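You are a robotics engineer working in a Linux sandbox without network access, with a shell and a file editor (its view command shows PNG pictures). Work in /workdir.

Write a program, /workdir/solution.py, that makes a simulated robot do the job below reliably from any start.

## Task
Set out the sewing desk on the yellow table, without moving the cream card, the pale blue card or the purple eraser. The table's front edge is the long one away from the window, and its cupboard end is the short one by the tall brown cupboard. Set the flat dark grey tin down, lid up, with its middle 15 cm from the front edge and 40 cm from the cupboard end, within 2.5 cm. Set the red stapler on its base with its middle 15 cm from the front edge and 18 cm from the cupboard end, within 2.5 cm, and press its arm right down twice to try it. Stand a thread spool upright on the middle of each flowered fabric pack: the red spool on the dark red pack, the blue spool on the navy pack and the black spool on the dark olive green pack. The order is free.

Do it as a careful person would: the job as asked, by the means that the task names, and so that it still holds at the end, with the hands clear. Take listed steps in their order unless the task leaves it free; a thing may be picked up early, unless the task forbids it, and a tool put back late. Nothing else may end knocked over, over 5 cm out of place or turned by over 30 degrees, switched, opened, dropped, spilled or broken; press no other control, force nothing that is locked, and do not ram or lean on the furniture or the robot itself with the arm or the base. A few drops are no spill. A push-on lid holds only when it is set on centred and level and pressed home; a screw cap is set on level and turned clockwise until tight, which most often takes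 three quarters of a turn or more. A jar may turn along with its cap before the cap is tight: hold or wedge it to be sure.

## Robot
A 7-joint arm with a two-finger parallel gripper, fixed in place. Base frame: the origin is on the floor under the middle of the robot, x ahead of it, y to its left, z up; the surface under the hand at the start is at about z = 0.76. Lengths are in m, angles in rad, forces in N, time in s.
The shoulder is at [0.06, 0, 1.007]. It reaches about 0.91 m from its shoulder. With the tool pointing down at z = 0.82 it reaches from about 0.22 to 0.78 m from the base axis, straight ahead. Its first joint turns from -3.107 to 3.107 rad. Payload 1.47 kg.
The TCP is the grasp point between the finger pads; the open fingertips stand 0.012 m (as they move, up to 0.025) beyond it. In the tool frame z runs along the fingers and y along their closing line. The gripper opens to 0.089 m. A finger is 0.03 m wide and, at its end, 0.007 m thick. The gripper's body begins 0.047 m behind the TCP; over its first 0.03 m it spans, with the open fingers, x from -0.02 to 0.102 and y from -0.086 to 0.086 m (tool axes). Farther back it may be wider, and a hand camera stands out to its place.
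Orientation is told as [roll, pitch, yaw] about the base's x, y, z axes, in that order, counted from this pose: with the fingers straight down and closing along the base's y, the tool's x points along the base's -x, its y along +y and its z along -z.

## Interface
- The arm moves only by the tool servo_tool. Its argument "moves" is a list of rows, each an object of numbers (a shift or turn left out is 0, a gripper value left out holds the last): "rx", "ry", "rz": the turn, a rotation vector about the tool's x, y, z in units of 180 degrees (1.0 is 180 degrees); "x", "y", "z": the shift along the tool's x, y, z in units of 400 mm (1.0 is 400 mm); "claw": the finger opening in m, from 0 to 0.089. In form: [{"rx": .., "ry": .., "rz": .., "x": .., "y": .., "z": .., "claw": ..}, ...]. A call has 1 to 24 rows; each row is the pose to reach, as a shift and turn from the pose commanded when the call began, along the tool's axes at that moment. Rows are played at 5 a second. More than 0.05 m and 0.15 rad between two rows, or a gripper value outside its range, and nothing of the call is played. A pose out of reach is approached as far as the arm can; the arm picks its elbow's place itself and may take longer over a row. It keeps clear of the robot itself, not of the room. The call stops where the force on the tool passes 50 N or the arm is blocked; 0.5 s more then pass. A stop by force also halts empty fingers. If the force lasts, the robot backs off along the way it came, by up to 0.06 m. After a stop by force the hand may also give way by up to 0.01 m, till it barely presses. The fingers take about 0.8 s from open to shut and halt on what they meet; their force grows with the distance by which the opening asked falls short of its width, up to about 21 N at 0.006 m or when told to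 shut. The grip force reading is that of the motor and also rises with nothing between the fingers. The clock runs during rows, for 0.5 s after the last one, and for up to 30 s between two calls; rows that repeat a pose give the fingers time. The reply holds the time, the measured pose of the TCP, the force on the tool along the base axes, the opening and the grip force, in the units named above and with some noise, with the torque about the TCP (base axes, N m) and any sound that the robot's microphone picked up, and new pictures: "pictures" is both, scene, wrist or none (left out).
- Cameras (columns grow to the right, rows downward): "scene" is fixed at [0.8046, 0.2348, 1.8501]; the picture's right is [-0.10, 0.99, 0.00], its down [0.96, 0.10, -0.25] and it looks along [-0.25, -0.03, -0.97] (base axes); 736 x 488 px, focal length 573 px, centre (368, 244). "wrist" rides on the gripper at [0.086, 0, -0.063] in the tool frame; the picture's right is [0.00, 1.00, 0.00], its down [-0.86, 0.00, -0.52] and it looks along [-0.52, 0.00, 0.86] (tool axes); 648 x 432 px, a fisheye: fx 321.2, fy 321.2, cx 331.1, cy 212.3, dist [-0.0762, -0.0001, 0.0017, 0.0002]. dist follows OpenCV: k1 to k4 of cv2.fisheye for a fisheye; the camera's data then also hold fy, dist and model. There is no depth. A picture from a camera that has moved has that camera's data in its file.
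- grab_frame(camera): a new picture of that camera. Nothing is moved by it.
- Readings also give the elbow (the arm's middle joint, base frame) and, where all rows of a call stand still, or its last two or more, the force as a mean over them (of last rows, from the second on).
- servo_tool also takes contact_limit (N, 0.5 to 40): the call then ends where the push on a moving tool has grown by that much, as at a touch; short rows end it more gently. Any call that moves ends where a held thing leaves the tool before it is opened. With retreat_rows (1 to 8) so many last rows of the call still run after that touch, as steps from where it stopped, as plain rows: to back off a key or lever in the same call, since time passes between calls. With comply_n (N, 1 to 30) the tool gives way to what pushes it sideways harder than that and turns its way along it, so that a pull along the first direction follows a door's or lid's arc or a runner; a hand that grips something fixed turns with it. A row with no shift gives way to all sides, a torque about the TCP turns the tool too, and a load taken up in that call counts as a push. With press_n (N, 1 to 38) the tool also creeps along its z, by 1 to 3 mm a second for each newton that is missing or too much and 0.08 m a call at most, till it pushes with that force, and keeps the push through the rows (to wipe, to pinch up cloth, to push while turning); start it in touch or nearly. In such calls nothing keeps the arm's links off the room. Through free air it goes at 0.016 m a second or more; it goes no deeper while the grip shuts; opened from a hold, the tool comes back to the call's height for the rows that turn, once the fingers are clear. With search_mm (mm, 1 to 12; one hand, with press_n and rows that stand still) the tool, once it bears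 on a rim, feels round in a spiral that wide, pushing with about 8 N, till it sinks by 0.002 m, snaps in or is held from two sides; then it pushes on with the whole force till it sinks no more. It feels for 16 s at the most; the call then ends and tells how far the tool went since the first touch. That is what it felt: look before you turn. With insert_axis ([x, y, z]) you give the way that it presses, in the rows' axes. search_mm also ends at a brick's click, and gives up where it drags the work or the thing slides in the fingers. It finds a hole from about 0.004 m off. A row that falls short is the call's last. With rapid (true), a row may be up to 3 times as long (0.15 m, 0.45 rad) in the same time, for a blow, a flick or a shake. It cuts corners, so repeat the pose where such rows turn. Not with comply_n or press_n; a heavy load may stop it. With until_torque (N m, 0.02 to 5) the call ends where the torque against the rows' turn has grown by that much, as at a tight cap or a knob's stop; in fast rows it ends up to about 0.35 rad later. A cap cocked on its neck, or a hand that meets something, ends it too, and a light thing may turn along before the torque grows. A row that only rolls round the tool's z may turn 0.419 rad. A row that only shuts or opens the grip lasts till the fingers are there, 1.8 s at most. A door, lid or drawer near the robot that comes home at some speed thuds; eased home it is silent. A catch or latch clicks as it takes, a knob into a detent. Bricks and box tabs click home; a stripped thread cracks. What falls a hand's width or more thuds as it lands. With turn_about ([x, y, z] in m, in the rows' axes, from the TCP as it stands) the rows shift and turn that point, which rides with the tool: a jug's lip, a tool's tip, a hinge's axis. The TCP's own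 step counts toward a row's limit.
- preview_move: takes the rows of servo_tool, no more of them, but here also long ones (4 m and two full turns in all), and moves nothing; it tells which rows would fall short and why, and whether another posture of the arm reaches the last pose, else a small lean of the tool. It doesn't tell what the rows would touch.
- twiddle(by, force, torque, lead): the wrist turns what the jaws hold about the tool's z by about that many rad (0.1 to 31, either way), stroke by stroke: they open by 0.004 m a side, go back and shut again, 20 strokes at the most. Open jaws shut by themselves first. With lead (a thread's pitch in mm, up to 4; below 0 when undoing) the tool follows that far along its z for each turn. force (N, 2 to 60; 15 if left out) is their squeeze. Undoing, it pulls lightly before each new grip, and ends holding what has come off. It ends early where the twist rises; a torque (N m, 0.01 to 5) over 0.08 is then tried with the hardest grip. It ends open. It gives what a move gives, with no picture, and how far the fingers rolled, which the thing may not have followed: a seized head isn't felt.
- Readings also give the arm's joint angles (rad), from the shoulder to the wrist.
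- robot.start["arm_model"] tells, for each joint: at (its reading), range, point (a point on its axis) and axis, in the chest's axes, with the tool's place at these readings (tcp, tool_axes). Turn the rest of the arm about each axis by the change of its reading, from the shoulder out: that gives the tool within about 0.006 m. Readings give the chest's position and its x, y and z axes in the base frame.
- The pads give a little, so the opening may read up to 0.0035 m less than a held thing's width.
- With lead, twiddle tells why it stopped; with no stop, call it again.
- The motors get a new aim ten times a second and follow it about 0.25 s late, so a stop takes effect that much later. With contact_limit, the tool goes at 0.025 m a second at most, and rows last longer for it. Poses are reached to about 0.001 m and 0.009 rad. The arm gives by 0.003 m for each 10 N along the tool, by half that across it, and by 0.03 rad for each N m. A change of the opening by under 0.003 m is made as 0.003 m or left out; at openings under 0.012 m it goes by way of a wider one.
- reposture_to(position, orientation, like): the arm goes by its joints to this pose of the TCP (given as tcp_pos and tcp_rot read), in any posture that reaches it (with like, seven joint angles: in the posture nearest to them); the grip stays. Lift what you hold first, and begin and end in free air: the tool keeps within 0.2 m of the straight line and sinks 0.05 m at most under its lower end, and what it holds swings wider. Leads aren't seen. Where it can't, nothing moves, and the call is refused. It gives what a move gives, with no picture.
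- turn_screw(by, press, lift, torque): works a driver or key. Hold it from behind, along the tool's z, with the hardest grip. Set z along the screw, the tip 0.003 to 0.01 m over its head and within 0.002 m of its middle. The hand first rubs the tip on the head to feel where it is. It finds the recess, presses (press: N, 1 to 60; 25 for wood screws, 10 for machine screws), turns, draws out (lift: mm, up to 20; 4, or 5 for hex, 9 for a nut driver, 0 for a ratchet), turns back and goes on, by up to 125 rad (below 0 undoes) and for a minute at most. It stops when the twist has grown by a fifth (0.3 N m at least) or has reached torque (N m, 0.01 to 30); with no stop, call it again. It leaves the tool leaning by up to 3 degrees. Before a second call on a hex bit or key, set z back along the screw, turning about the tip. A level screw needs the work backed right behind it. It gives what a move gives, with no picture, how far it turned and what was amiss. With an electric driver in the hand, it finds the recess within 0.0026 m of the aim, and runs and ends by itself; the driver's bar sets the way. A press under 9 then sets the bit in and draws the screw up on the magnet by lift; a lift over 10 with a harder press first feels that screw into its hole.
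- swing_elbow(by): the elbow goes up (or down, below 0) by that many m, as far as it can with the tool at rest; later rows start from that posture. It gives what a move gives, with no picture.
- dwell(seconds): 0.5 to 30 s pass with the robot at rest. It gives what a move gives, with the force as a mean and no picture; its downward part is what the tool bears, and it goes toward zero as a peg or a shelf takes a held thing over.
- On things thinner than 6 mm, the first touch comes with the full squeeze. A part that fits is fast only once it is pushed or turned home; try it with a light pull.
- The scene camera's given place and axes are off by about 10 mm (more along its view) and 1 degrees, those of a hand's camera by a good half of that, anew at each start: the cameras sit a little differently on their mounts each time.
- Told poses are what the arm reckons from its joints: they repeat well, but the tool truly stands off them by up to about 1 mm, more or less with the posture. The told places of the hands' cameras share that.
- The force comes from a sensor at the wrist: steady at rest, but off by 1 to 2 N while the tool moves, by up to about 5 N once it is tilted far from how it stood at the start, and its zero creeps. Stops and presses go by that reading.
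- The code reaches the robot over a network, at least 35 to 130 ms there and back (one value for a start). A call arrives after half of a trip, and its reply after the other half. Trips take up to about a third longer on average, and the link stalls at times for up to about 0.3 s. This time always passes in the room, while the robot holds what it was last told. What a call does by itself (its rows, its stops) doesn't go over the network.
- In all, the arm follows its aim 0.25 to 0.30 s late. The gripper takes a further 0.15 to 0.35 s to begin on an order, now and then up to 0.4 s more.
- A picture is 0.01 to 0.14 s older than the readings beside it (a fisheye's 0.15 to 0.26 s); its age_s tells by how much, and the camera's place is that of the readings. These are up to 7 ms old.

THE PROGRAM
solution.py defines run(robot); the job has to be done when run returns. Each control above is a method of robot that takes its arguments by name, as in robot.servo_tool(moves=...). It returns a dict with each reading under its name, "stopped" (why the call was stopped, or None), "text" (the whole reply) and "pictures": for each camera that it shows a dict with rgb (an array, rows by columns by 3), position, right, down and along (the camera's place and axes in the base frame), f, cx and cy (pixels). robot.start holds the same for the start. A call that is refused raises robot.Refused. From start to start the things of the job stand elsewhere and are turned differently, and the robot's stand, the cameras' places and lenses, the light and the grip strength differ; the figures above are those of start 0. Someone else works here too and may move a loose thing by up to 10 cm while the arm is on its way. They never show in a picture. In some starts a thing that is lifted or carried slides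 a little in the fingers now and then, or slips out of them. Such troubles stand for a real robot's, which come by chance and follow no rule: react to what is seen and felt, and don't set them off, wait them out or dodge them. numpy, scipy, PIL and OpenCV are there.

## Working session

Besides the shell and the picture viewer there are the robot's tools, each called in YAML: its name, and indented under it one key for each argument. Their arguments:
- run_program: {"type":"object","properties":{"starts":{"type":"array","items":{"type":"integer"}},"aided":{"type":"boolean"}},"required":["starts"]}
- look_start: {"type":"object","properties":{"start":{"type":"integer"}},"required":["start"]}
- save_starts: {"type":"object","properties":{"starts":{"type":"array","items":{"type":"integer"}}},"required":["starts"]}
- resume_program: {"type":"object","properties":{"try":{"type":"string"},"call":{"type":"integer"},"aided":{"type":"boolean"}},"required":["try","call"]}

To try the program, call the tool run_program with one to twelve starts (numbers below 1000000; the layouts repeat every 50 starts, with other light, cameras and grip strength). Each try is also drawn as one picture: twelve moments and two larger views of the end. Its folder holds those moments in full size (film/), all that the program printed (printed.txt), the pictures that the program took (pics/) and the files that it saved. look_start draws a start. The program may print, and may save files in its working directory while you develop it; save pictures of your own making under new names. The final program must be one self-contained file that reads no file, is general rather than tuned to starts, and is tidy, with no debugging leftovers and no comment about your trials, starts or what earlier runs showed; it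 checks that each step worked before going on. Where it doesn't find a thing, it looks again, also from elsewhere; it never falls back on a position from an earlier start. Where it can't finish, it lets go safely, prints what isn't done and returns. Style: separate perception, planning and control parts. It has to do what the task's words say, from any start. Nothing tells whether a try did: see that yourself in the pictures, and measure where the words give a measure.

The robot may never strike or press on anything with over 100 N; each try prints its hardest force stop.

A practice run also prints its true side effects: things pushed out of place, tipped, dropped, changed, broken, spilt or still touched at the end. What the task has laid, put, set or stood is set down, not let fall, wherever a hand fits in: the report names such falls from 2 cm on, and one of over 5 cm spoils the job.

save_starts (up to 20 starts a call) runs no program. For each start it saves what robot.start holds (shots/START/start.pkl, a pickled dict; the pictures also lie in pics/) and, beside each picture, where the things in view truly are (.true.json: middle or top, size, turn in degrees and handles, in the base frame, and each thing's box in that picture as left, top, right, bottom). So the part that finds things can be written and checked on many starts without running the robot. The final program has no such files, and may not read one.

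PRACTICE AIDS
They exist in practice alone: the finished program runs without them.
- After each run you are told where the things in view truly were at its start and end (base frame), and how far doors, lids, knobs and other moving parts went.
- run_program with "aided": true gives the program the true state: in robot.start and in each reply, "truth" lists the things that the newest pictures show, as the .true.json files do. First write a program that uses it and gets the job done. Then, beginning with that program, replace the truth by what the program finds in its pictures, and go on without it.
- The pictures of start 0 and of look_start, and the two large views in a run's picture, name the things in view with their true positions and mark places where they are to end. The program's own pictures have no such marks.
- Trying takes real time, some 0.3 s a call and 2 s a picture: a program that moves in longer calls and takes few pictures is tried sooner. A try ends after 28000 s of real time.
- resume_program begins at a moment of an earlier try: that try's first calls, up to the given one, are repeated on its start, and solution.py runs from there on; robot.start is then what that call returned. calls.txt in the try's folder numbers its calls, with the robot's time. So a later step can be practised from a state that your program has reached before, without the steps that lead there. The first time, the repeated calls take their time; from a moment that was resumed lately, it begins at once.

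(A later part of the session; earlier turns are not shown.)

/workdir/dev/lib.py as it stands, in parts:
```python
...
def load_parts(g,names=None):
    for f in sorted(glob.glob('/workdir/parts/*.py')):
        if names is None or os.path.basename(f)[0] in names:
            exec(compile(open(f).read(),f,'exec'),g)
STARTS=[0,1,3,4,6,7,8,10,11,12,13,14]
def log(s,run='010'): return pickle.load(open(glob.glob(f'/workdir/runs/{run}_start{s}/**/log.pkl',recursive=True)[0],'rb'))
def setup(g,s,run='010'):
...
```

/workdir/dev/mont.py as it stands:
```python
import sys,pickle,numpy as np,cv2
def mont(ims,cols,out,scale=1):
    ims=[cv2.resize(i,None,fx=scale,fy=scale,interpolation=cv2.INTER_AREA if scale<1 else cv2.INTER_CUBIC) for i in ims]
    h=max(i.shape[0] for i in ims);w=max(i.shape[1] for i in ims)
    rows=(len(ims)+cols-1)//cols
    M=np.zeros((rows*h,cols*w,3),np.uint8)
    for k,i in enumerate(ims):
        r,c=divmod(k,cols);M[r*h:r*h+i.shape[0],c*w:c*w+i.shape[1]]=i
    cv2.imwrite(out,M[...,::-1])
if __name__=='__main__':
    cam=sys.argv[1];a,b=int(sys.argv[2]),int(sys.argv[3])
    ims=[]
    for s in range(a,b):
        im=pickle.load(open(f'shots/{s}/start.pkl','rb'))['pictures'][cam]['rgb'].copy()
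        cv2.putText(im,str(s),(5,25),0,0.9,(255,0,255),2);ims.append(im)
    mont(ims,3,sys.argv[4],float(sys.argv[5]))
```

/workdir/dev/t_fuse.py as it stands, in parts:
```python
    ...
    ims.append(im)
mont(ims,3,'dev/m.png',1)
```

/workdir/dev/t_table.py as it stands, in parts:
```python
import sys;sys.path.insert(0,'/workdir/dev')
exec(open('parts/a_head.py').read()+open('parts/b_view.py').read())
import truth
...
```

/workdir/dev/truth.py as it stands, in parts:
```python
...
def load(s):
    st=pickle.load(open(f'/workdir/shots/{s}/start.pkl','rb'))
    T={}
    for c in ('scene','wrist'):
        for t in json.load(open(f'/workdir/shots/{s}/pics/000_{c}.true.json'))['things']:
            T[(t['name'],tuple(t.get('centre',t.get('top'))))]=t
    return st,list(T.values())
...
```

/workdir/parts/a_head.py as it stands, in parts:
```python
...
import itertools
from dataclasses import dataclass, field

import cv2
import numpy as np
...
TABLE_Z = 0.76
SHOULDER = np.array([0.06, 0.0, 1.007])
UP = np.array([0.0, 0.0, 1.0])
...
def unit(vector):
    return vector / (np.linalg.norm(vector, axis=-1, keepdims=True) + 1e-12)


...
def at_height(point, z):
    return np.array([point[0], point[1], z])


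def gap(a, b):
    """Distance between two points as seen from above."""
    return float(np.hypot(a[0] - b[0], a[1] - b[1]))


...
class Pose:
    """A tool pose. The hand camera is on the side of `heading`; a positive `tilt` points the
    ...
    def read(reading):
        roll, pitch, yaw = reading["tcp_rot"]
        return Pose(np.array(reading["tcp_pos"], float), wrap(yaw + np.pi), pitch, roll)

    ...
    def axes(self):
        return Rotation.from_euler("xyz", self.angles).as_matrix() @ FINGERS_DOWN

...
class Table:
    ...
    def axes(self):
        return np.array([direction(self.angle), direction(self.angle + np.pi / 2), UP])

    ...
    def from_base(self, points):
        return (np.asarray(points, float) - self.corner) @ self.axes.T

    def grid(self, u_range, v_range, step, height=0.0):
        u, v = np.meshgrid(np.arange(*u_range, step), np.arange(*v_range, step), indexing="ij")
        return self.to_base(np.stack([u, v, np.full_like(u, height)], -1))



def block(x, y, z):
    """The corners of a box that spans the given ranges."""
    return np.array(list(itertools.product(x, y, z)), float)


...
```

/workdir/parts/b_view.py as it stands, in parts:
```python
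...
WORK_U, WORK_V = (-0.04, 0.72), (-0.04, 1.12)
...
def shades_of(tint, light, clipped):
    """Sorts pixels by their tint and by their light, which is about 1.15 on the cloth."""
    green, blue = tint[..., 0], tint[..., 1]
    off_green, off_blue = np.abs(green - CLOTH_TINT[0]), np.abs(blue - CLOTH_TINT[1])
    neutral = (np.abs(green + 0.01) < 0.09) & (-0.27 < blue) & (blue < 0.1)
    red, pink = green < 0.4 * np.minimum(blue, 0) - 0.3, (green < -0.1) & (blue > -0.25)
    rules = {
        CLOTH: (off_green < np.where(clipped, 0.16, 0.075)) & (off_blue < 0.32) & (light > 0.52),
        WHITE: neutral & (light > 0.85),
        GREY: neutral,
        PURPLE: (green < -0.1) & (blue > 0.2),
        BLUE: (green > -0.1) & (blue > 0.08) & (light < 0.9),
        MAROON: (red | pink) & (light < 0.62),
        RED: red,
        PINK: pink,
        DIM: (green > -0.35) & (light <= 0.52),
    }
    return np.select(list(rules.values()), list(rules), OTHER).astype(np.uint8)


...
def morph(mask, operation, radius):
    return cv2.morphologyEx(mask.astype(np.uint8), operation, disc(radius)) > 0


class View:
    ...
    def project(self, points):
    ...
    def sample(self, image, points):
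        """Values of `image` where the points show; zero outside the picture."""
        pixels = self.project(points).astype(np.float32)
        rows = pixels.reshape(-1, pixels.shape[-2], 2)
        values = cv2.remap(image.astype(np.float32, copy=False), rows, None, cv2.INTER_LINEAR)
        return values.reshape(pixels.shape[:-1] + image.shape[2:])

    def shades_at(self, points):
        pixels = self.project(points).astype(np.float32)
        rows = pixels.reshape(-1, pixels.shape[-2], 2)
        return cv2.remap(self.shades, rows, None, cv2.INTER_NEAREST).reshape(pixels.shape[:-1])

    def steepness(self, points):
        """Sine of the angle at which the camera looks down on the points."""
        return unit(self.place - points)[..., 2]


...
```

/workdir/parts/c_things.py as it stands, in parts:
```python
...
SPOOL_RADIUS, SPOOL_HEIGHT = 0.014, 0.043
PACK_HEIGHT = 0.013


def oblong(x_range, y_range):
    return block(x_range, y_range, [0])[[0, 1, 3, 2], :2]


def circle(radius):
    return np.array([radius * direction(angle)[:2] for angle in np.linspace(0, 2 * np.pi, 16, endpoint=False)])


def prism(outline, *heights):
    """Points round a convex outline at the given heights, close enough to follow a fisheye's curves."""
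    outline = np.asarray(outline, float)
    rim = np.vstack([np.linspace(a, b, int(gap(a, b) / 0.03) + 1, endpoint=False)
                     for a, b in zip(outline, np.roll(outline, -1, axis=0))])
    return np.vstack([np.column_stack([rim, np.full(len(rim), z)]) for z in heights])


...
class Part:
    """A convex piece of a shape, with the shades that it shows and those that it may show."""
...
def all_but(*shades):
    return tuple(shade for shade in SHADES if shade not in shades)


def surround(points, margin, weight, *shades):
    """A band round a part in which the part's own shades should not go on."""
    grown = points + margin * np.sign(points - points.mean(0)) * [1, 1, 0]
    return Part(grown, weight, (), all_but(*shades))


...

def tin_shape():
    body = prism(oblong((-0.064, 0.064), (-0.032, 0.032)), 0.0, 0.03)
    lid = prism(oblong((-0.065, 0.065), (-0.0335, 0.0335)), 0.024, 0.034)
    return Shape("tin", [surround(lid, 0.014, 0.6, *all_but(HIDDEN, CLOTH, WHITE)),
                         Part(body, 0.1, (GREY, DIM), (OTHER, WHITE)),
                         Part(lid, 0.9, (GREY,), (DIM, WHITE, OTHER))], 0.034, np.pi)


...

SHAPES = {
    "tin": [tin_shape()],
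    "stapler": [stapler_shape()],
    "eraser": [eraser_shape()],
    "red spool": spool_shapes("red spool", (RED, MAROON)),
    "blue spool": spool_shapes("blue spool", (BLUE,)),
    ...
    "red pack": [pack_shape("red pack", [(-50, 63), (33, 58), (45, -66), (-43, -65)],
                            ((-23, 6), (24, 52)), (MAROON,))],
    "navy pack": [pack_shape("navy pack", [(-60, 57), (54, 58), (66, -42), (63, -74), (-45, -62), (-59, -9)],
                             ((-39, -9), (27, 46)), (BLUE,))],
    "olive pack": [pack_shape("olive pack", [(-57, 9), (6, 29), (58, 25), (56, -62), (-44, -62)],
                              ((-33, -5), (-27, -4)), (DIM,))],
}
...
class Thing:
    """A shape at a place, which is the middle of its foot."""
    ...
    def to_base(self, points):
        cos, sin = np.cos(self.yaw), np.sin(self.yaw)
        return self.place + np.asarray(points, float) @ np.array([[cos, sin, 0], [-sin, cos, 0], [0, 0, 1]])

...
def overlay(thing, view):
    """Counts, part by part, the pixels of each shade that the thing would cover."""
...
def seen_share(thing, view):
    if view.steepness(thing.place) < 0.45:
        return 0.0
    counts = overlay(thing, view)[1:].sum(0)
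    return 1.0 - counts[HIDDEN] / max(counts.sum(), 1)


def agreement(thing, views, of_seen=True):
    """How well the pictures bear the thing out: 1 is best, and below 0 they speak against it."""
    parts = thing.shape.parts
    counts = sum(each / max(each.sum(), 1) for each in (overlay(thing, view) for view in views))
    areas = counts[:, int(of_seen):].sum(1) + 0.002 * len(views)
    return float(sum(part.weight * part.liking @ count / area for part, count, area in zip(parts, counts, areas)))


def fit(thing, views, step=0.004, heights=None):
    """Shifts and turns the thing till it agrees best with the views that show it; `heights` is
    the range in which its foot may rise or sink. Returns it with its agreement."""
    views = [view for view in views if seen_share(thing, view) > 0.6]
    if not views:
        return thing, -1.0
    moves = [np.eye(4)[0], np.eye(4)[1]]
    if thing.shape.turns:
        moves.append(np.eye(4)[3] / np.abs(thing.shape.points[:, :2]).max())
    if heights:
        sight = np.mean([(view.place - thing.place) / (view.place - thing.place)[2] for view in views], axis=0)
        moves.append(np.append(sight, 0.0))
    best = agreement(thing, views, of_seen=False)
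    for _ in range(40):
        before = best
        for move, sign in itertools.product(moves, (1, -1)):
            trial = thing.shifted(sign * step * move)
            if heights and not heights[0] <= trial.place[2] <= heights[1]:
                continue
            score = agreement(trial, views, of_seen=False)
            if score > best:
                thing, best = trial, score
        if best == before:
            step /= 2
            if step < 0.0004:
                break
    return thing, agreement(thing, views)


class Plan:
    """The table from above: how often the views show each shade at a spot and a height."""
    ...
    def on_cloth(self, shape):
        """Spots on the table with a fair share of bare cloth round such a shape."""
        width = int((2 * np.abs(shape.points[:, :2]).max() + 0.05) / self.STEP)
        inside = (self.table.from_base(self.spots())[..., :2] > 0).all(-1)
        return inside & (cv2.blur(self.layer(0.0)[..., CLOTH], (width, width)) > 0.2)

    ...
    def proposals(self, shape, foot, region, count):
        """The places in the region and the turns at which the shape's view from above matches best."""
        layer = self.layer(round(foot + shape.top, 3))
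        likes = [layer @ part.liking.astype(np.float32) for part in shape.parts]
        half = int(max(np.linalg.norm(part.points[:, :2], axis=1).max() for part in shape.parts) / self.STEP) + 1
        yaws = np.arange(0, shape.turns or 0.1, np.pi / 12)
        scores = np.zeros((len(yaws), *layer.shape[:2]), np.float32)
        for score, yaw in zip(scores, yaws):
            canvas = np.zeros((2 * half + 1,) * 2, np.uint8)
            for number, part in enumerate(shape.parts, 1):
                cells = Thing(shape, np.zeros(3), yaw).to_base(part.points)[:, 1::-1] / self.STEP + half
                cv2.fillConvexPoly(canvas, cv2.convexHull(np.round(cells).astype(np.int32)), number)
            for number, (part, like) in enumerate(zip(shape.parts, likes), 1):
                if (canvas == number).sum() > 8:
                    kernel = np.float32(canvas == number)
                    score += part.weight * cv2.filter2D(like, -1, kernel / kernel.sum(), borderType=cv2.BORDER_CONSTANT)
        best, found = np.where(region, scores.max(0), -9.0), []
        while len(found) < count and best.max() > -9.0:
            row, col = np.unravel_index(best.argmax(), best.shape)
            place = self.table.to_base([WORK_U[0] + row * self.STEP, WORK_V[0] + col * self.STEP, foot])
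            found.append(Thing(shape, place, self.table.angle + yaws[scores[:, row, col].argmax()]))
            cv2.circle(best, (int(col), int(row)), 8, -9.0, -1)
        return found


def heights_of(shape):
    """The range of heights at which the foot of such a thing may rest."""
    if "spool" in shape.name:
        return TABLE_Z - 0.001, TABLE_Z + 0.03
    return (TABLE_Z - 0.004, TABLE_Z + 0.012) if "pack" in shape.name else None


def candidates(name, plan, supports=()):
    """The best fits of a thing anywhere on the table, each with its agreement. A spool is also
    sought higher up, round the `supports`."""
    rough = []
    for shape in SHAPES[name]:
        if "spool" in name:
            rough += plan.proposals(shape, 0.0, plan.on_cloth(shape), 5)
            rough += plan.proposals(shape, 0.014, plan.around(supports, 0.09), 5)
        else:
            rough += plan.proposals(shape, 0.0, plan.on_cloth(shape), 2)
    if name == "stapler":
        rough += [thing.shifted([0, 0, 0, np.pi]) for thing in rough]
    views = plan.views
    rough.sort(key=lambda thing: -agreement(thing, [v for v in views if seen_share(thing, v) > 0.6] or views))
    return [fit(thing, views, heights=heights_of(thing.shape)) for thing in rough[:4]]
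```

```bash
cd /workdir && python3 - <<'E'
import re
p='parts/b_view.py'; s=open(p).read()
s=s.replace("neutral = (np.abs(green + 0.01) < 0.09) & (-0.27 < blue) & (blue < 0.1)","neutral = (-0.15 < green) & (green < 0.08) & (-0.27 < blue) & (blue < 0.1)")
open(p,'w').write(s)
p='parts/c_things.py'; s=open(p).read()
a=s.index('def surround'); b=s.index('SHAPES = {')
s=s[:a]+'''def surround(points, margin, weight=0.35):
    """The band round a thing, where the cloth should show again."""
    return Part(points + margin * np.sign(points - points.mean(0)) * [1, 1, 0], weight, (CLOTH,), (OTHER, WHITE))


@dataclass(frozen=True, eq=False)
class Shape:
    """The surround, then the parts from the lowest up, about the middle of the foot; x is the long way."""
    name: str
    parts: list
    top: float
    turns: float = 2 * np.pi
    lying: bool = False

    @property
    def points(self):
        return np.vstack([part.points for part in self.parts[1:]])


def tin_shape(a=0.063,b=0.031,c=0.064,d=0.0325,h=0.034):
    body = prism(oblong((-a, a), (-b, b)), 0.0, 0.024)
    lid = prism(oblong((-c, c), (-d, d)), 0.024, h)
    return Shape("tin", [surround(np.vstack([body, lid]), 0.009, 0.5),
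                         Part(np.vstack([body, lid]), 0.5, (GREY, DIM), (WHITE, OTHER))], 0.034, np.pi)


def stapler_shape():
    """The head, which is the higher end, is at +x."""
    sections = [(0.065, 0.014, 0.043, 0.055), (0.05, 0.0175, 0.041, 0.054),
                (0.0, 0.0175, 0.034, 0.051), (-0.07, 0.014, 0.025, 0.0405)]
    arm = np.vstack([block([x], (-half, half), (low, high)) for x, half, low, high in sections])
    base = prism(oblong((-0.074, 0.074), (-0.018, 0.018)), 0.0, 0.008)
    return Shape("stapler", [surround(np.vstack([base, arm]), 0.008, 0.2),
                             Part(np.vstack([base, arm]), 0.25, (GREY, DIM), all_but(RED)),
                             Part(arm, 0.55, (RED, PINK, MAROON), (WHITE, GREY))], 0.048)


def eraser_shape():
    rubber = prism(oblong((-0.03, 0.03), (-0.01, 0.01)), 0.0, 0.012)
    sleeve = prism(oblong((-0.03, 0.009), (-0.01, 0.01)), 0.0, 0.012)
    return Shape("eraser", [surround(rubber, 0.008, 0.2),
                            Part(rubber, 0.25, (WHITE,), (GREY, OTHER, PINK)),
                            Part(sleeve, 0.55, (PURPLE,), (PINK, WHITE, GREY, RED, MAROON, OTHER))], 0.012)


def spool_shapes(name, thread):
    """A spool that stands and one that lies."""
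    def drum(radius, *heights):
        return prism(circle(radius), *heights)

    def laid(points):
        return np.column_stack([points[:, 2] - SPOOL_HEIGHT / 2, points[:, 1], points[:, 0] + SPOOL_RADIUS])

    foot, head = drum(0.0135, 0.0, 0.003), drum(0.0135, 0.04, SPOOL_HEIGHT)
    pale, dull, not_white = (OTHER, PINK), (OTHER, GREY, DIM), all_but(WHITE)
    standing = [Part(drum(0.021, SPOOL_HEIGHT), 0.5, (), not_white),
                Part(foot, 0.05, (WHITE, GREY), (*pale, DIM)),
                Part(drum(0.0115, 0.003, 0.04), 0.35, thread, dull),
                Part(head, 0.5, (WHITE,), (*pale, GREY)),
                Part(drum(0.0025, SPOOL_HEIGHT), 0.1, all_but(HIDDEN, CLOTH, WHITE), (WHITE,))]
    lying = [Part(laid(drum(0.021, -0.008, 0.051)), 0.5, (), not_white),
             Part(laid(foot), 0.25, (WHITE,), pale), Part(laid(head), 0.25, (WHITE,), pale),
             Part(laid(drum(0.0115, 0.007, 0.036)), 0.5, thread, dull)]
    return [Shape(name, standing, SPOOL_HEIGHT, 0.0), Shape(name, lying, SPOOL_RADIUS, np.pi, lying=True)]


def pack_shape(name, outline, label, shade):
    """The folded fabric and the price label, in mm from the middle of the clear sleeve."""
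    fabric = prism(np.array(outline) / 1000, 0.008)
    return Shape(name, [surround(fabric, 0.008, 0.3),
                        Part(fabric, 0.55, (shade,), all_but(CLOTH)),
                        Part(prism(oblong(*label) / 1000, 0.008), 0.15, (WHITE,), (OTHER, GREY, BLUE, PINK))], 0.008)


'''+s[b:]
s=s.replace("(MAROON,))]","MAROON)]").replace("(27, 46)), (BLUE,))","(27, 46)), BLUE)").replace("(-27, -4)), (DIM,))","(-27, -4)), DIM)")
s=s.replace("(TABLE_Z - 0.004, TABLE_Z + 0.012)","(TABLE_Z - 0.004, TABLE_Z + 0.01)")
open(p,'w').write(s)
E
cat > dev/t_tin.py <<'E'
import sys;sys.path.insert(0,'/workdir/dev')
from lib import *
load_parts(globals(),'abc')
D=[]
for s in STARTS:
    L,T,V=setup(globals(),s)
    for i in (1,2,3,5,7,8,9,14,15,20,21):
        t=[t for t in L[i]['truth'] if t['name']=='button tin']
        if not t: continue
        v=V(i); th=Thing(SHAPES['tin'][0],at_height(t[0]['centre'],.76),np.radians(t[0]['yaw']))
        if seen_share(th,v)>0.95: D.append((v,th))
print(len(D))
x=np.array([.063,.031,.064,.0325,.034,0,0])
def f(x):
    sh=tin_shape(*x[:5]); tot=0
    for v,th in D:
        c=overlay(Thing(sh,th.to_base([x[5],x[6],0]),th.yaw),v); inter=c[1,2:].sum(); uni=c[1,1:].sum()+c[0,[GREY,DIM]].sum()
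        tot+=inter/uni
    return tot/len(D)
b=f(x);st=0.002
while st>0.0002:
    b0=b
    for k in range(len(x)):
        for sg in(1,-1):
            y=x.copy();y[k]+=sg*st;q=f(y)
            if q>b:x,b=y,q
    if b==b0: st/=2
print(b,np.round(x,4))
E
python3 dev/t_tin.py
(OMP_NUM_THREADS=1 python3 dev/t_find.py "[0,1,3,4,6,7]" > /tmp/a & OMP_NUM_THREADS=1 python3 dev/t_find.py "[8,10,11,12,13,14]" > /tmp/b; wait; cat /tmp/a /tmp/b)
```

```text
67
0.9573579473090897 [0.0598 0.0282 0.063  0.032  0.0325 0.0008 0.    ]
0 5s tinin 0.86/-1.00 e2.0 z0 y-1 | staer 0.82/0.74 e1.1 z0 y0 | eraer 0.76/0.33 e1.0 z0 y1 | redol 0.69/0.48 e0.5 z0 y0 | bluol 0.66/0.48 e1.0 z0 y0 | blaol 0.77/0.49 e1.2 z-0 y0 | redck 0.45/0.33 e1.2 z-1 y-1 | navck 0.35/0.35 e242.9 z0 y177 | olick 0.47/0.34 e1.1 z-2 y-0
1 5s tinin 0.86/-1.00 e1.6 z0 y-1 | staer 0.76/0.70 e0.7 z0 y-1 | eraer 0.73/0.31 e1.1 z0 y1 | redol 0.69/0.46 e1.1 z-1 y0 | bluol 0.69/0.46 e1.0 z0 y0 | blaol 0.76/0.37 e0.7 z0 y0 | redck 0.41/0.33 e0.7 z-2 y-1 | navck 0.39/0.35 e0.9 z5 y-0 | olick 0.45/0.33 e2.1 z-3 y-1
3 5s tinin 0.82/-1.00 e1.8 z0 y-1 | staer 0.80/0.72 e1.0 z0 y0 | eraer 0.79/-1.00 e1.4 z0 y1 | redol 0.69/0.49 e1.5 z-1 y0 | bluol 0.71/0.49 e1.6 z0 y0 | blaol 0.77/0.45 e1.6 z0 y0 | redck 0.41/0.26 e1.1 z0 y-1 | navck 0.34/0.33 e242.8 z0 y175 | olick 0.43/0.29 e2.6 z-2 y0
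4 5s tinin 0.85/-1.00 e2.2 z0 y-1 | staer 0.81/0.71 e1.4 z0 y-1 | eraer 0.77/0.29 e1.1 z0 y1 | redol 0.67/0.48 e1.3 z-1 y0 | bluol 0.67/0.48 e1.1 z0 y0 | blaol 0.77/0.48 e1.1 z0 y0 | redck 0.44/0.28 e0.7 z-3 y-0 | navck 0.36/0.35 e242.1 z-0 y177 | olick 0.47/0.34 e2.1 z-3 y-1
6 5s tinin 0.81/-1.00 e1.5 z0 y-1 | staer 0.82/0.77 e1.8 z0 y-1 | eraer 0.68/0.31 e1.6 z0 y-3 | redol 0.59/0.47 e1.4 z-1 y0 | bluol 0.69/0.46 e1.3 z-0 y0 | blaol 0.76/0.43 e1.4 z0 y0 | redck 0.50/0.33 e1.7 z-1 y-1 | navck 0.35/0.32 e239.4 z0 y175 | olick 0.47/0.33 e1.9 z-2 y0
7 5s tinin 0.83/-1.00 e2.7 z0 y-1 | staer 0.79/0.71 e1.4 z0 y0 | eraer 0.80/0.32 e2.2 z0 y0 | redol 0.66/0.50 e1.4 z0 y0 | bluol 0.72/0.50 e1.8 z0 y0 | blaol 0.80/0.44 e1.4 z-0 y0 | redck 0.41/0.27 e2.2 z-3 y-1 | navck 0.35/0.29 e241.4 z-4 y176 | olick 0.43/0.30 e1.1 z-2 y-0
8 5s tinin 0.86/-1.00 e1.0 z0 y-0 | staer 0.78/0.72 e1.8 z0 y-0 | eraer 0.63/0.33 e1.2 z0 y0 | redol 0.61/0.45 e0.7 z0 y0 | bluol 0.60/0.45 e0.5 z-1 y0 | blaol 0.73/0.47 e0.6 z0 y0 | redck 0.44/0.27 e0.4 z0 y-1 | navck 0.35/-1.00 e241.3 z0 y175 | olick 0.44/0.26 e0.7 z-4 y-0
10 5s tinin 0.80/-1.00 e2.0 z0 y-3 | staer 0.83/0.73 e1.8 z0 y-0 | eraer 0.68/0.32 e3.6 z0 y-0 | redol 0.69/0.48 e1.6 z0 y0 | bluol 0.67/0.48 e1.6 z-1 y0 | blaol 0.77/0.37 e1.9 z-1 y0 | redck 0.44/0.33 e1.2 z-1 y-1 | navck 0.38/0.35 e2.6 z5 y0 | olick 0.50/0.34 e0.4 z-2 y1
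11 5s tinin 0.78/-1.00 e1.1 z0 y-1 | staer 0.74/0.65 e1.6 z0 y0 | eraer 0.61/0.29 e1.4 z0 y0 | redol 0.63/0.43 e1.0 z-0 y0 | bluol 0.60/0.43 e0.5 z0 y0 | blaol 0.70/0.48 e1.0 z0 y0 | redck 0.41/0.33 e1.1 z-1 y-2 | navck 0.34/0.30 e240.6 z-0 y175 | olick 0.39/0.34 e0.2 z-2 y-1
12 5s tinin 0.86/-1.00 e1.1 z0 y-1 | staer 0.76/0.68 e1.0 z0 y0 | eraer 0.75/0.33 e1.4 z0 y-1 | redol 0.67/0.49 e0.9 z1 y0 | bluol 0.69/0.49 e0.5 z0 y0 | blaol 0.79/0.45 e0.3 z-0 y0 | redck 0.39/0.27 e0.9 z-0 y-0 | navck 0.36/0.28 e241.9 z-1 y176 | olick 0.48/0.35 e1.4 z-2 y0
13 5s tinin 0.86/-1.00 e0.5 z0 y-1 | staer 0.86/0.78 e1.0 z0 y-0 | eraer 0.76/0.31 e1.0 z0 y1 | redol 0.67/0.49 e1.0 z0 y0 | bluol 0.71/0.49 e0.8 z-0 y0 | blaol 0.80/0.44 e1.1 z0 y0 | redck 0.39/0.33 e1.4 z-1 y0 | navck 0.39/0.35 e0.2 z2 y0 | olick 0.44/0.34 e1.6 z-3 y0
14 5s tinin 0.82/-1.00 e0.5 z0 y-1 | staer 0.78/0.71 e0.5 z0 y0 | eraer 0.80/0.32 e1.8 z0 y-0 | redol 0.67/0.47 e1.3 z0 y0 | bluol 0.65/0.47 e1.4 z-0 y0 | blaol 0.75/0.52 e0.7 z0 y0 | redck 0.45/0.32 e0.4 z1 y-1 | navck 0.36/0.35 e0.6 z4 y-0 | olick 0.45/0.34 e1.2 z-3 y1
```

```bash
cd /workdir && python3 - <<'E'
p='parts/c_things.py'; s=open(p).read()
a=s.index('def tin_shape'); b=s.index('def stapler_shape')
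s=s[:a]+'''def tin_shape():
    tin = np.vstack([prism(oblong((-0.06, 0.06), (-0.0285, 0.0285)), 0.0),
                     prism(oblong((-0.063, 0.063), (-0.032, 0.032)), 0.024, 0.033)])
    return Shape("tin", [surround(tin, 0.009, 0.5), Part(tin, 0.5, (GREY, DIM), (WHITE, OTHER))], 0.033, np.pi)


'''+s[b:]
a=s.index('def agreement'); b=s.index('def fit(')
s=s[:a]+'''def coverage(thing, views):
    return sum(counts / max(counts.sum(), 1) for counts in (overlay(thing, view) for view in views)) / len(views)


def likeness(thing, views):
    """A measure that is highest where the thing lies right over its pictures."""
    return sum(part.weight * part.liking @ counts / (counts.sum() + 0.002)
               for part, counts in zip(thing.shape.parts, coverage(thing, views)))


def agreement(thing, views):
    """How well the pictures bear the thing out, from -1 to 1: the weighted mean over the parts
    that are seen, but not much more than the worst of the main parts."""
    mean, weights, worst = 0.0, 1e-6, 1.0
    for part, counts in zip(thing.shape.parts, coverage(thing, views)):
        seen = counts.sum() - counts[HIDDEN]
        if seen > (0.04 if part.weight >= 0.3 else 0.0):
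            score = part.liking @ counts / seen
            mean += part.weight * score
            if part.shows:
                weights += part.weight
                worst = min(worst, score) if part.weight >= 0.3 else worst
    return min(mean / weights, worst + 0.1)


'''+s[b:]
s=s.replace("agreement(thing, views, of_seen=False)","likeness(thing, views)").replace("agreement(trial, views, of_seen=False)","likeness(trial, views)")
s=s.replace("rough.sort(key=lambda thing: -agreement(","rough.sort(key=lambda thing: -agreement(")
s=s.replace("all_but(CLOTH)),\n                        Part(prism(oblong(*label)","all_but(CLOTH)),\n                        Part(prism(oblong(*label)")
open(p,'w').write(s)
E
(OMP_NUM_THREADS=1 python3 dev/t_find.py "[0,1,3,4,6,7]" > /tmp/a & OMP_NUM_THREADS=1 python3 dev/t_find.py "[8,10,11,12,13,14]" > /tmp/b; wait; cat /tmp/a /tmp/b)
```

```text
0 5s tinin 0.88/-1.00 e0.5 z0 y0 | staer 0.83/0.74 e1.1 z0 y0 | eraer 0.77/0.09 e1.0 z0 y1 | redol 0.59/0.23 e0.5 z0 y0 | bluol 0.43/0.20 e1.0 z0 y0 | blaol 0.77/0.25 e1.2 z-0 y0 | redck 0.45/-0.10 e1.2 z-1 y-1 | navck 0.36/0.07 e1.6 z-2 y0 | olick 0.46/-0.01 e1.1 z-2 y-0
1 5s tinin 0.89/-1.00 e1.1 z0 y0 | staer 0.76/0.71 e0.7 z0 y-1 | eraer 0.74/0.10 e1.1 z0 y1 | redol 0.58/0.25 e1.1 z-1 y0 | bluol 0.58/0.15 e1.0 z0 y0 | blaol 0.76/0.36 e0.7 z0 y0 | redck 0.42/-0.10 e0.7 z-2 y-1 | navck 0.39/0.06 e0.9 z5 y-0 | olick 0.42/-0.01 e2.1 z-3 y-1
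3 5s tinin 0.85/-1.00 e1.8 z0 y-0 | staer 0.81/0.73 e1.0 z0 y0 | eraer 0.80/-1.00 e1.4 z0 y1 | redol 0.60/0.13 e1.5 z-1 y0 | bluol 0.59/0.18 e1.6 z0 y0 | blaol 0.78/0.36 e1.6 z0 y0 | redck 0.41/0.07 e1.1 z0 y-1 | navck 0.33/0.07 e1.8 z2 y0 | olick 0.43/-0.04 e2.6 z-2 y0
4 6s tinin 0.87/0.62 e1.5 z0 y0 | staer 0.81/0.72 e1.4 z0 y-1 | eraer 0.78/0.09 e1.1 z0 y1 | redol 0.50/0.12 e1.3 z-1 y0 | bluol 0.50/0.10 e1.1 z0 y0 | blaol 0.78/0.21 e1.1 z0 y0 | redck 0.44/0.08 e0.7 z-3 y-0 | navck 0.35/0.07 e1.0 z3 y0 | olick 0.45/-0.02 e2.1 z-3 y-1
6 5s tinin 0.84/-1.00 e1.3 z0 y-0 | staer 0.82/0.77 e1.8 z0 y-1 | eraer 0.68/0.08 e1.6 z0 y-3 | redol 0.32/0.22 e1.4 z-1 y0 | bluol 0.57/0.10 e1.3 z-0 y0 | blaol 0.77/0.24 e1.4 z0 y0 | redck 0.51/-0.10 e1.7 z-1 y-1 | navck 0.33/0.06 e2.3 z5 y1 | olick 0.47/-0.03 e1.9 z-2 y0
7 6s tinin 0.83/-1.00 e2.2 z0 y-0 | staer 0.80/0.71 e1.4 z0 y0 | eraer 0.80/0.09 e2.2 z0 y0 | redol 0.42/0.16 e1.4 z0 y0 | bluol 0.63/0.15 e1.8 z0 y0 | blaol 0.81/0.27 e1.4 z-0 y0 | redck 0.41/0.07 e2.2 z-3 y-1 | navck 0.07/0.01 e241.4 z-4 y176 | olick 0.44/-0.05 e1.1 z-2 y-0
8 5s tinin 0.87/-1.00 e0.6 z0 y0 | staer 0.79/0.73 e1.8 z0 y-0 | eraer 0.63/0.09 e1.2 z0 y0 | redol 0.36/0.14 e0.7 z0 y0 | bluol 0.43/0.11 e0.5 z-1 y0 | blaol 0.73/0.27 e0.6 z0 y0 | redck 0.44/0.09 e0.4 z0 y-1 | navck 0.07/-1.00 e251.3 z0 y-2 | olick 0.39/0.07 e0.7 z-4 y-0
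10 5s tinin 0.84/-1.00 e2.7 z0 y-0 | staer 0.83/0.74 e1.8 z0 y-0 | eraer 0.69/0.09 e3.6 z0 y-0 | redol 0.61/0.24 e1.6 z0 y0 | bluol 0.51/0.16 e1.6 z-1 y0 | blaol 0.78/0.25 e1.9 z-1 y0 | redck 0.44/-0.11 e1.2 z-1 y-1 | navck 0.39/0.06 e2.6 z5 y0 | olick 0.51/-0.02 e0.4 z-2 y1
11 5s tinin 0.81/-1.00 e1.4 z0 y-1 | staer 0.74/0.65 e1.6 z0 y0 | eraer 0.59/0.09 e1.4 z0 y0 | redol 0.47/0.20 e1.0 z-0 y0 | bluol 0.42/0.16 e0.5 z0 y0 | blaol 0.71/0.26 e1.0 z0 y0 | redck 0.41/-0.11 e1.1 z-1 y-2 | navck 0.31/0.07 e2.6 z6 y-0 | olick 0.34/-0.01 e0.2 z-2 y-1
12 6s tinin 0.89/-1.00 e1.1 z0 y-0 | staer 0.76/0.68 e1.0 z0 y0 | eraer 0.76/0.09 e1.4 z0 y-1 | redol 0.50/0.22 e0.9 z1 y0 | bluol 0.56/0.06 e0.5 z0 y0 | blaol 0.80/0.27 e0.3 z-0 y0 | redck 0.39/0.06 e0.9 z-0 y-0 | navck 0.07/-0.01 e241.9 z-1 y176 | olick 0.44/-0.02 e1.4 z-2 y0
13 5s tinin 0.89/-1.00 e1.4 z0 y0 | staer 0.87/0.78 e1.0 z0 y-0 | eraer 0.77/0.09 e1.0 z0 y1 | redol 0.49/0.12 e1.0 z0 y0 | bluol 0.58/0.17 e0.8 z-0 y0 | blaol 0.81/0.19 e1.1 z0 y0 | redck 0.39/-0.11 e1.4 z-1 y0 | navck 0.40/0.07 e0.2 z2 y0 | olick 0.43/-0.02 e1.6 z-3 y0
14 5s tinin 0.85/-1.00 e1.6 z0 y-0 | staer 0.79/0.71 e0.5 z0 y0 | eraer 0.80/0.10 e1.8 z0 y-0 | redol 0.54/0.17 e1.3 z0 y0 | bluol 0.50/0.14 e1.4 z-0 y0 | blaol 0.76/0.22 e0.7 z0 y0 | redck 0.45/-0.11 e0.4 z1 y-1 | navck 0.37/0.07 e0.6 z4 y-0 | olick 0.39/-0.02 e1.2 z-3 y1
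```

```bash
cd /workdir && python3 - <<'E'
p='parts/c_things.py'; s=open(p).read()
a=s.index("            for number, (part, like) in enumerate"); b=s.index("        best, found = np.where")
s=s[:a]+'''            worst = 1.0
            for number, (part, like) in enumerate(zip(shape.parts, likes), 1):
                kernel = np.float32(canvas == number)
                if kernel.sum() > 8:
                    match = cv2.filter2D(like, -1, kernel / kernel.sum(), borderType=cv2.BORDER_CONSTANT)
                    score += part.weight * match
                    worst = np.minimum(worst, match) if part.main else worst
            score += np.minimum(worst, 0.25)
'''+s[b:]
s=s.replace('''    @property
    def liking(self):''','''    @property
    def main(self):
        return self.weight >= 0.3 and bool(self.shows)

    @cached_property
    def liking(self):''')
s=s.replace('''        if seen > (0.04 if part.weight >= 0.3 else 0.0):
            score = part.liking @ counts / seen
            mean += part.weight * score
            if part.shows:
                weights += part.weight
                worst = min(worst, score) if part.weight >= 0.3 else worst
''','''        if seen > (0.04 if part.main else 0.0):
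            score = part.liking @ counts / seen
            mean += part.weight * score
            weights += part.weight * bool(part.shows)
            worst = min(worst, score) if part.main else worst
''')
s=s.replace("plan.on_cloth(shape), 2)","plan.on_cloth(shape), 3)")
s=s.replace("    @property\n    def points(self):\n        return np.vstack([part","    @cached_property\n    def points(self):\n        return np.vstack([part")
open(p,'w').write(s)
p='parts/a_head.py'; s=open(p).read()
s=s.replace("from dataclasses import dataclass, field\n","from dataclasses import dataclass\nfrom functools import cached_property\n")
s=s.replace("    @property\n    def axes(self):\n        return Rotation","    @cached_property\n    def axes(self):\n        return Rotation")
s=s.replace("    @property\n    def axes(self):\n        return np.array([direction","    @cached_property\n    def axes(self):\n        return np.array([direction")
open(p,'w').write(s)
E
cat > dev/t_arm.py <<'E'
import sys;sys.path.insert(0,'/workdir/dev')
from lib import *
load_parts(globals(),'ab')
def model(p):
    z=p.axes[:,2]; back=p.point-0.247*z; fore=back-SHOULDER
    for _ in range(3):
        W=back-0.076*unit(fore-(fore@z)*z); d=min(np.linalg.norm(W-SHOULDER),0.6485); e=unit(W-SHOULDER); up=unit(UP-e[2]*e)
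        a=(0.2977**2-0.351**2+d*d)/(2*d); E=SHOULDER+a*e+np.sqrt(0.2977**2-a*a)*up
        f=unit(W-E); fore=f-0.225*unit(up-(up@f)*f)
    return W,E,np.linalg.norm(W-SHOULDER)
for s in STARTS:
    L=log(s); out=[]
    for l in L[1:]:
        r=l['reading']; p=Pose.read(r); W,E,d=model(p); out.append((np.linalg.norm(E-r['elbow']),d,E[2]-r['elbow'][2],r['joint angles'][3],r['joint angles'][6]+p.twist,r['joint angles'][5]))
    o=np.array(out); k=o[:,1].argmax(); print(s,'elbow err',np.round(o[:,0].max(),3),np.round(o[:,2].max(),3),'max d',np.round(o[k],3),L[1+k]['tag'],np.round(np.abs(o[:,4]).max(),2), [ (l['tag'],l['reading']['stopped']) for l in L[1:] if l['reading']['stopped'] and 'changed by' not in l['reading']['stopped']][:1])
E
python3 dev/t_arm.py; grep -h -i "short" runs/010_start*/printed.txt | head -5
(OMP_NUM_THREADS=1 python3 dev/t_find.py "[7,8,12]" > /tmp/a & OMP_NUM_THREADS=1 python3 dev/t_find.py "[1,6,11]" > /tmp/b; wait; cat /tmp/a /tmp/b)
```

```text
0 elbow err 0.233 0.086 max d [ 0.064  0.621  0.021  0.963 -0.191  1.346] pre button tin 1.33 []
1 elbow err 0.23 0.078 max d [0.104 0.599 0.041 1.148 0.42  1.346] pre button tin 0.74 []
3 elbow err 0.267 0.114 max d [ 0.137  0.554  0.039  1.379 -0.91   0.429] set 1.09 []
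4 elbow err 0.225 0.07 max d [0.028 0.586 0.004 1.257 0.415 0.161] grip 0.61 []
6 elbow err 0.123 0.03 max d [0.003 0.648 0.003 0.438 0.092 0.642] pre thread spool 0.53 []
7 elbow err 0.222 0.066 max d [ 0.094  0.509  0.021  1.719 -0.249  1.033] pre button tin 1.34 []
8 elbow err 0.152 0.035 max d [ 0.06   0.58   0.011  1.279 -0.387  0.175] grip 0.86 []
10 elbow err 0.238 0.087 max d [ 4.000e-02  5.610e-01 -1.000e-03  1.443e+00  5.050e-01  6.600e-02] grip 0.65 []
11 elbow err 0.236 0.075 max d [0.042 0.599 0.008 1.143 0.492 0.243] grip 0.73 [('lift', 'stopped in row 6: the held thing left the tool; the commanded pose is now the measured one')]
12 elbow err 0.273 0.125 max d [ 0.204  0.527  0.103  1.574 -0.529  1.396] pre button tin 1.11 []
13 elbow err 0.249 0.1 max d [ 0.056  0.608  0.013  1.103 -0.148  1.246] pre button tin 1.01 []
14 elbow err 0.24 0.088 max d [0.053 0.529 0.006 1.628 0.254 0.726] v3 0.57 []
  STOP 81.6 the arm fell short | chest position: [0.0001, 0.0001, 1.0071]
7 5s tinin 0.83/-1.00 e2.2 z0 y-0 | staer 0.79/0.71 e1.0 z0 y-0 | eraer 0.80/0.10 e2.2 z0 y0 | redol 0.42/0.16 e1.4 z0 y0 | bluol 0.63/0.15 e1.8 z0 y0 | blaol 0.81/0.27 e1.4 z-0 y0 | redck 0.42/0.17 e2.1 z-3 y-1 | navck 0.33/0.07 e3.5 z-1 y-1 | olick 0.44/0.25 e1.1 z-2 y-0
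8 5s tinin 0.87/-1.00 e0.6 z0 y0 | staer 0.80/0.73 e0.8 z0 y0 | eraer 0.63/0.10 e1.2 z0 y0 | redol 0.36/0.14 e0.7 z0 y0 | bluol 0.43/0.11 e0.5 z-1 y0 | blaol 0.73/0.27 e0.6 z0 y0 | redck 0.44/-1.00 e1.2 z0 y-0 | navck 0.33/0.07 e2.7 z-0 y-1 | olick 0.39/0.21 e0.7 z-4 y-0
12 5s tinin 0.89/-1.00 e1.1 z0 y-0 | staer 0.76/0.68 e1.0 z0 y0 | eraer 0.76/0.09 e1.4 z0 y-1 | redol 0.50/0.22 e0.9 z1 y0 | bluol 0.56/0.06 e0.5 z0 y0 | blaol 0.80/0.27 e0.3 z-0 y0 | redck 0.41/0.15 e0.7 z1 y-0 | navck 0.34/0.07 e1.5 z4 y1 | olick 0.44/0.25 e1.4 z-2 y0
1 5s tinin 0.89/-1.00 e1.1 z0 y0 | staer 0.76/0.71 e0.7 z0 y-1 | eraer 0.74/0.10 e1.1 z0 y1 | redol 0.58/0.25 e1.1 z-1 y0 | bluol 0.58/0.15 e1.0 z0 y0 | blaol 0.76/0.36 e0.7 z0 y0 | redck 0.42/0.17 e0.8 z-2 y-1 | navck 0.39/0.06 e0.9 z5 y-0 | olick 0.42/0.22 e2.1 z-3 y-0
6 5s tinin 0.84/-1.00 e1.3 z0 y-0 | staer 0.82/0.77 e1.8 z0 y-1 | eraer 0.69/-1.00 e1.4 z0 y-2 | redol 0.32/0.22 e1.4 z-1 y0 | bluol 0.57/0.13 e1.3 z-0 y0 | blaol 0.77/0.24 e1.4 z0 y0 | redck 0.51/0.20 e1.6 z-2 y-0 | navck 0.33/0.20 e2.3 z5 y1 | olick 0.47/0.25 e1.9 z-2 y0
11 5s tinin 0.81/-1.00 e1.4 z0 y-1 | staer 0.74/0.65 e1.6 z0 y0 | eraer 0.59/-1.00 e1.4 z0 y0 | redol 0.47/0.20 e1.0 z-0 y0 | bluol 0.42/0.16 e0.5 z0 y0 | blaol 0.71/0.26 e1.0 z0 y0 | redck 0.41/0.18 e1.1 z-1 y-2 | navck 0.31/0.19 e2.6 z6 y-0 | olick 0.34/0.21 e0.2 z-2 y-1
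```

```bash
cd /workdir && python3 - <<'E'
p='parts/c_things.py'; s=open(p).read()
s+='''

def find_things(plan, near=()):
    """All known things that the views show, by name. Each spot goes to the thing that fits it best.
    A spool may stand on a pack, or on anything flat `near` the given points."""
    found = {}

    def settle(names, supports=()):
        fits = [each for name in names for each in candidates(name, plan, supports)]
        taken = []
        for thing, score in sorted(fits, key=lambda each: -each[1]):
            apart = all(gap(thing.place, other) > (0.02 if supports else 0.04) for other in taken)
            if score > FOUND and apart and thing.shape.name not in found:
                found[thing.shape.name] = thing
                taken.append(thing.place)

    settle([name for name in SHAPES if "spool" not in name])
    packs = [thing.place for name, thing in found.items() if "pack" in name]
    settle([name for name in SHAPES if "spool" in name], [*packs, *near, plan.table.corner])
    return found


# ======================================================================================
# Perception: whatever else stands on the table
# ======================================================================================

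def silhouette(points, view):
    mask = np.zeros(view.shades.shape, np.uint8)
    corners = np.round(view.project(points).clip(-300, 1100)).astype(np.int32)
    return cv2.fillConvexPoly(mask, cv2.convexHull(corners), 1) > 0


def clear_pixels(view, things):
    """Pixels that show the cloth or one of the known things, with nothing in front."""
    known = np.zeros(view.shades.shape, bool)
    for thing in things:
        if view.steepness(thing.place) > 0.3:
            known |= silhouette(thing.to_base(thing.shape.parts[0].points), view) | silhouette(thing.points, view)
    known = morph(known, cv2.MORPH_DILATE, 3)
    clear = morph(view.cloth | (known & np.isin(view.shades, (DIM, RED, MAROON, BLUE, PURPLE))), cv2.MORPH_OPEN, 2)
    patches, count = ndimage.label(~clear & (view.shades != HIDDEN))
    numbers = np.arange(count + 1)
    explained = (ndimage.mean(known, patches, numbers) > 0.6) | (np.bincount(patches.ravel()) < 40)
    explained[0] = False
    return clear | explained[patches]


class Clutter:
    """The space over the table through which no view sees clearly: all that is not a known thing."""
    STEP, HEIGHT, FLAT, OVERHANG = 0.008, 0.36, 0.012, 7

    def __init__(self, table, views, things):
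        self.table = table
        clears = [clear_pixels(view, things) for view in views]
        floor = table.grid(WORK_U, WORK_V, self.STEP)
        self.covered = ~self._seen_through(views, clears, floor)
        self.covered[table.from_base(floor)[..., 0] < 0.004] = False
        flat = self._flat_patches(views, clears, floor)
        clears = [morph(clear, cv2.MORPH_ERODE, 3 if view.fisheye else 2) for view, clear in zip(views, clears)]
        standing = self.covered & ~flat
        reach = morph(standing, cv2.MORPH_DILATE, self.OVERHANG)
        layers = []
        for height in np.arange(0, self.HEIGHT, self.STEP):
            held_up = morph(standing, cv2.MORPH_DILATE, 2) & reach
            standing = held_up & ~self._seen_through(views, clears, floor + height * UP)
            layers.append(standing | (flat & (height <= self.FLAT)))
        self.filled = np.stack(layers, -1)
        self.distances = ndimage.distance_transform_edt(np.pad(~self.filled, [(0, 0), (0, 0), (0, 20)],
                                                               constant_values=True)) * self.STEP

    @staticmethod
    def _seen_through(views, clears, points):
        return np.any([view.sample(clear, points) > 0.5 for view, clear in zip(views, clears)], axis=0)

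    def _flat_patches(self, views, clears, floor):
        """Patches, such as cards, that hide no cloth round them from any side. Marks them as clear."""
        patches, count = ndimage.label(self.covered)
        flat = np.zeros_like(self.covered)
        for patch in (patches == number for number in range(1, count + 1)):
            band = morph(patch, cv2.MORPH_DILATE, 3) & ~morph(self.covered, cv2.MORPH_DILATE, 1)
            band = floor[band & (self.table.from_base(floor)[..., 0] > 0.004)][None]
            if not band.size or patch.sum() * self.STEP ** 2 > 0.035:
                continue
            shares = {}
            for index, (view, clear) in enumerate(zip(views, clears)):
                if (view.shades_at(band) != HIDDEN).mean() > 0.9 and view.steepness(band).mean() > 0.55:
                    shares[index] = view.sample(clear | (view.shades == HIDDEN), band).mean()
            if len(shares) >= 2 and np.percentile(list(shares.values()), 25) > 0.88:
                flat |= patch
                for index in (index for index, share in shares.items() if share > 0.88):
                    clears[index] |= silhouette(floor[morph(patch, cv2.MORPH_DILATE, 1)], views[index])
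        return flat

    def distance(self, points):
        cells = (self.table.from_base(points) - [WORK_U[0], WORK_V[0], 0.0]) / self.STEP
        outside = np.maximum(-cells[..., 0], 0) * self.STEP
        return outside + ndimage.map_coordinates(self.distances, np.moveaxis(cells, -1, 0), order=1, mode="nearest")
'''
s=s.replace("PACK_HEIGHT = 0.013\n","FOUND = 0.26            # the agreement from which a fit is believed\n")
open(p,'w').write(s)
E
cat > dev/t_hull.py <<'E'
import sys;sys.path.insert(0,'/workdir/dev')
from lib import *
load_parts(globals(),'abc')
ims=[];W={}
for s in STARTS:
    L,T,V=setup(globals(),s); views=[V(i) for i in range(1,9)]; t0=time.time()
    fn=f'/tmp/things{s}.pkl'
    if os.path.exists(fn) and len(sys.argv)<2: th={n:Thing(SHAPES[n][k],p,y) for n,(k,p,y) in pickle.load(open(fn,'rb')).items()}
    else:
        th=find_things(Plan(T,views)); pickle.dump({n:(int(t.shape.lying),t.place,t.yaw) for n,t in th.items()},open(fn,'wb'))
    t1=time.time(); C=Clutter(T,views,list(th.values())); print(s,len(th),round(t1-t0,1),round(time.time()-t1,1))
    H=(C.filled*np.arange(1,C.filled.shape[2]+1)).max(-1)*C.STEP
    im=cv2.applyColorMap(np.uint8(np.clip(np.sqrt(H/0.37)*255,0,255)),cv2.COLORMAP_TURBO)[...,::-1].copy(); im[H==0]=230
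    im=cv2.resize(im,None,fx=4,fy=4,interpolation=cv2.INTER_NEAREST)
    f=lambda P:np.int32((T.from_base(P)[...,1::-1]+0.04+.004)/.002)
    for t in th.values(): cv2.polylines(im,[cv2.convexHull(f(t.points))],True,(0,0,0),1)
    cv2.putText(im,f"{s} rob v={T.from_base(np.zeros(3))[1]:.2f} cam {np.round(T.from_base(views[1].place)[:2],2)}",(60,15),0,.5,(0,0,0),1)
    ims.append(im)
mont(ims,3,'dev/m.png',1)
E
python3 dev/t_hull.py 2>&1 | tail -15
```

```text
0 9 5.4 0.4
1 9 5.4 0.4
3 9 5.4 0.4
4 9 5.4 0.4
6 9 4.9 0.4
7 9 5.0 0.3
8 9 5.0 0.3
10 9 4.7 0.3
11 9 5.0 0.4
12 9 5.1 0.4
13 9 4.9 0.3
14 9 4.7 0.3
```

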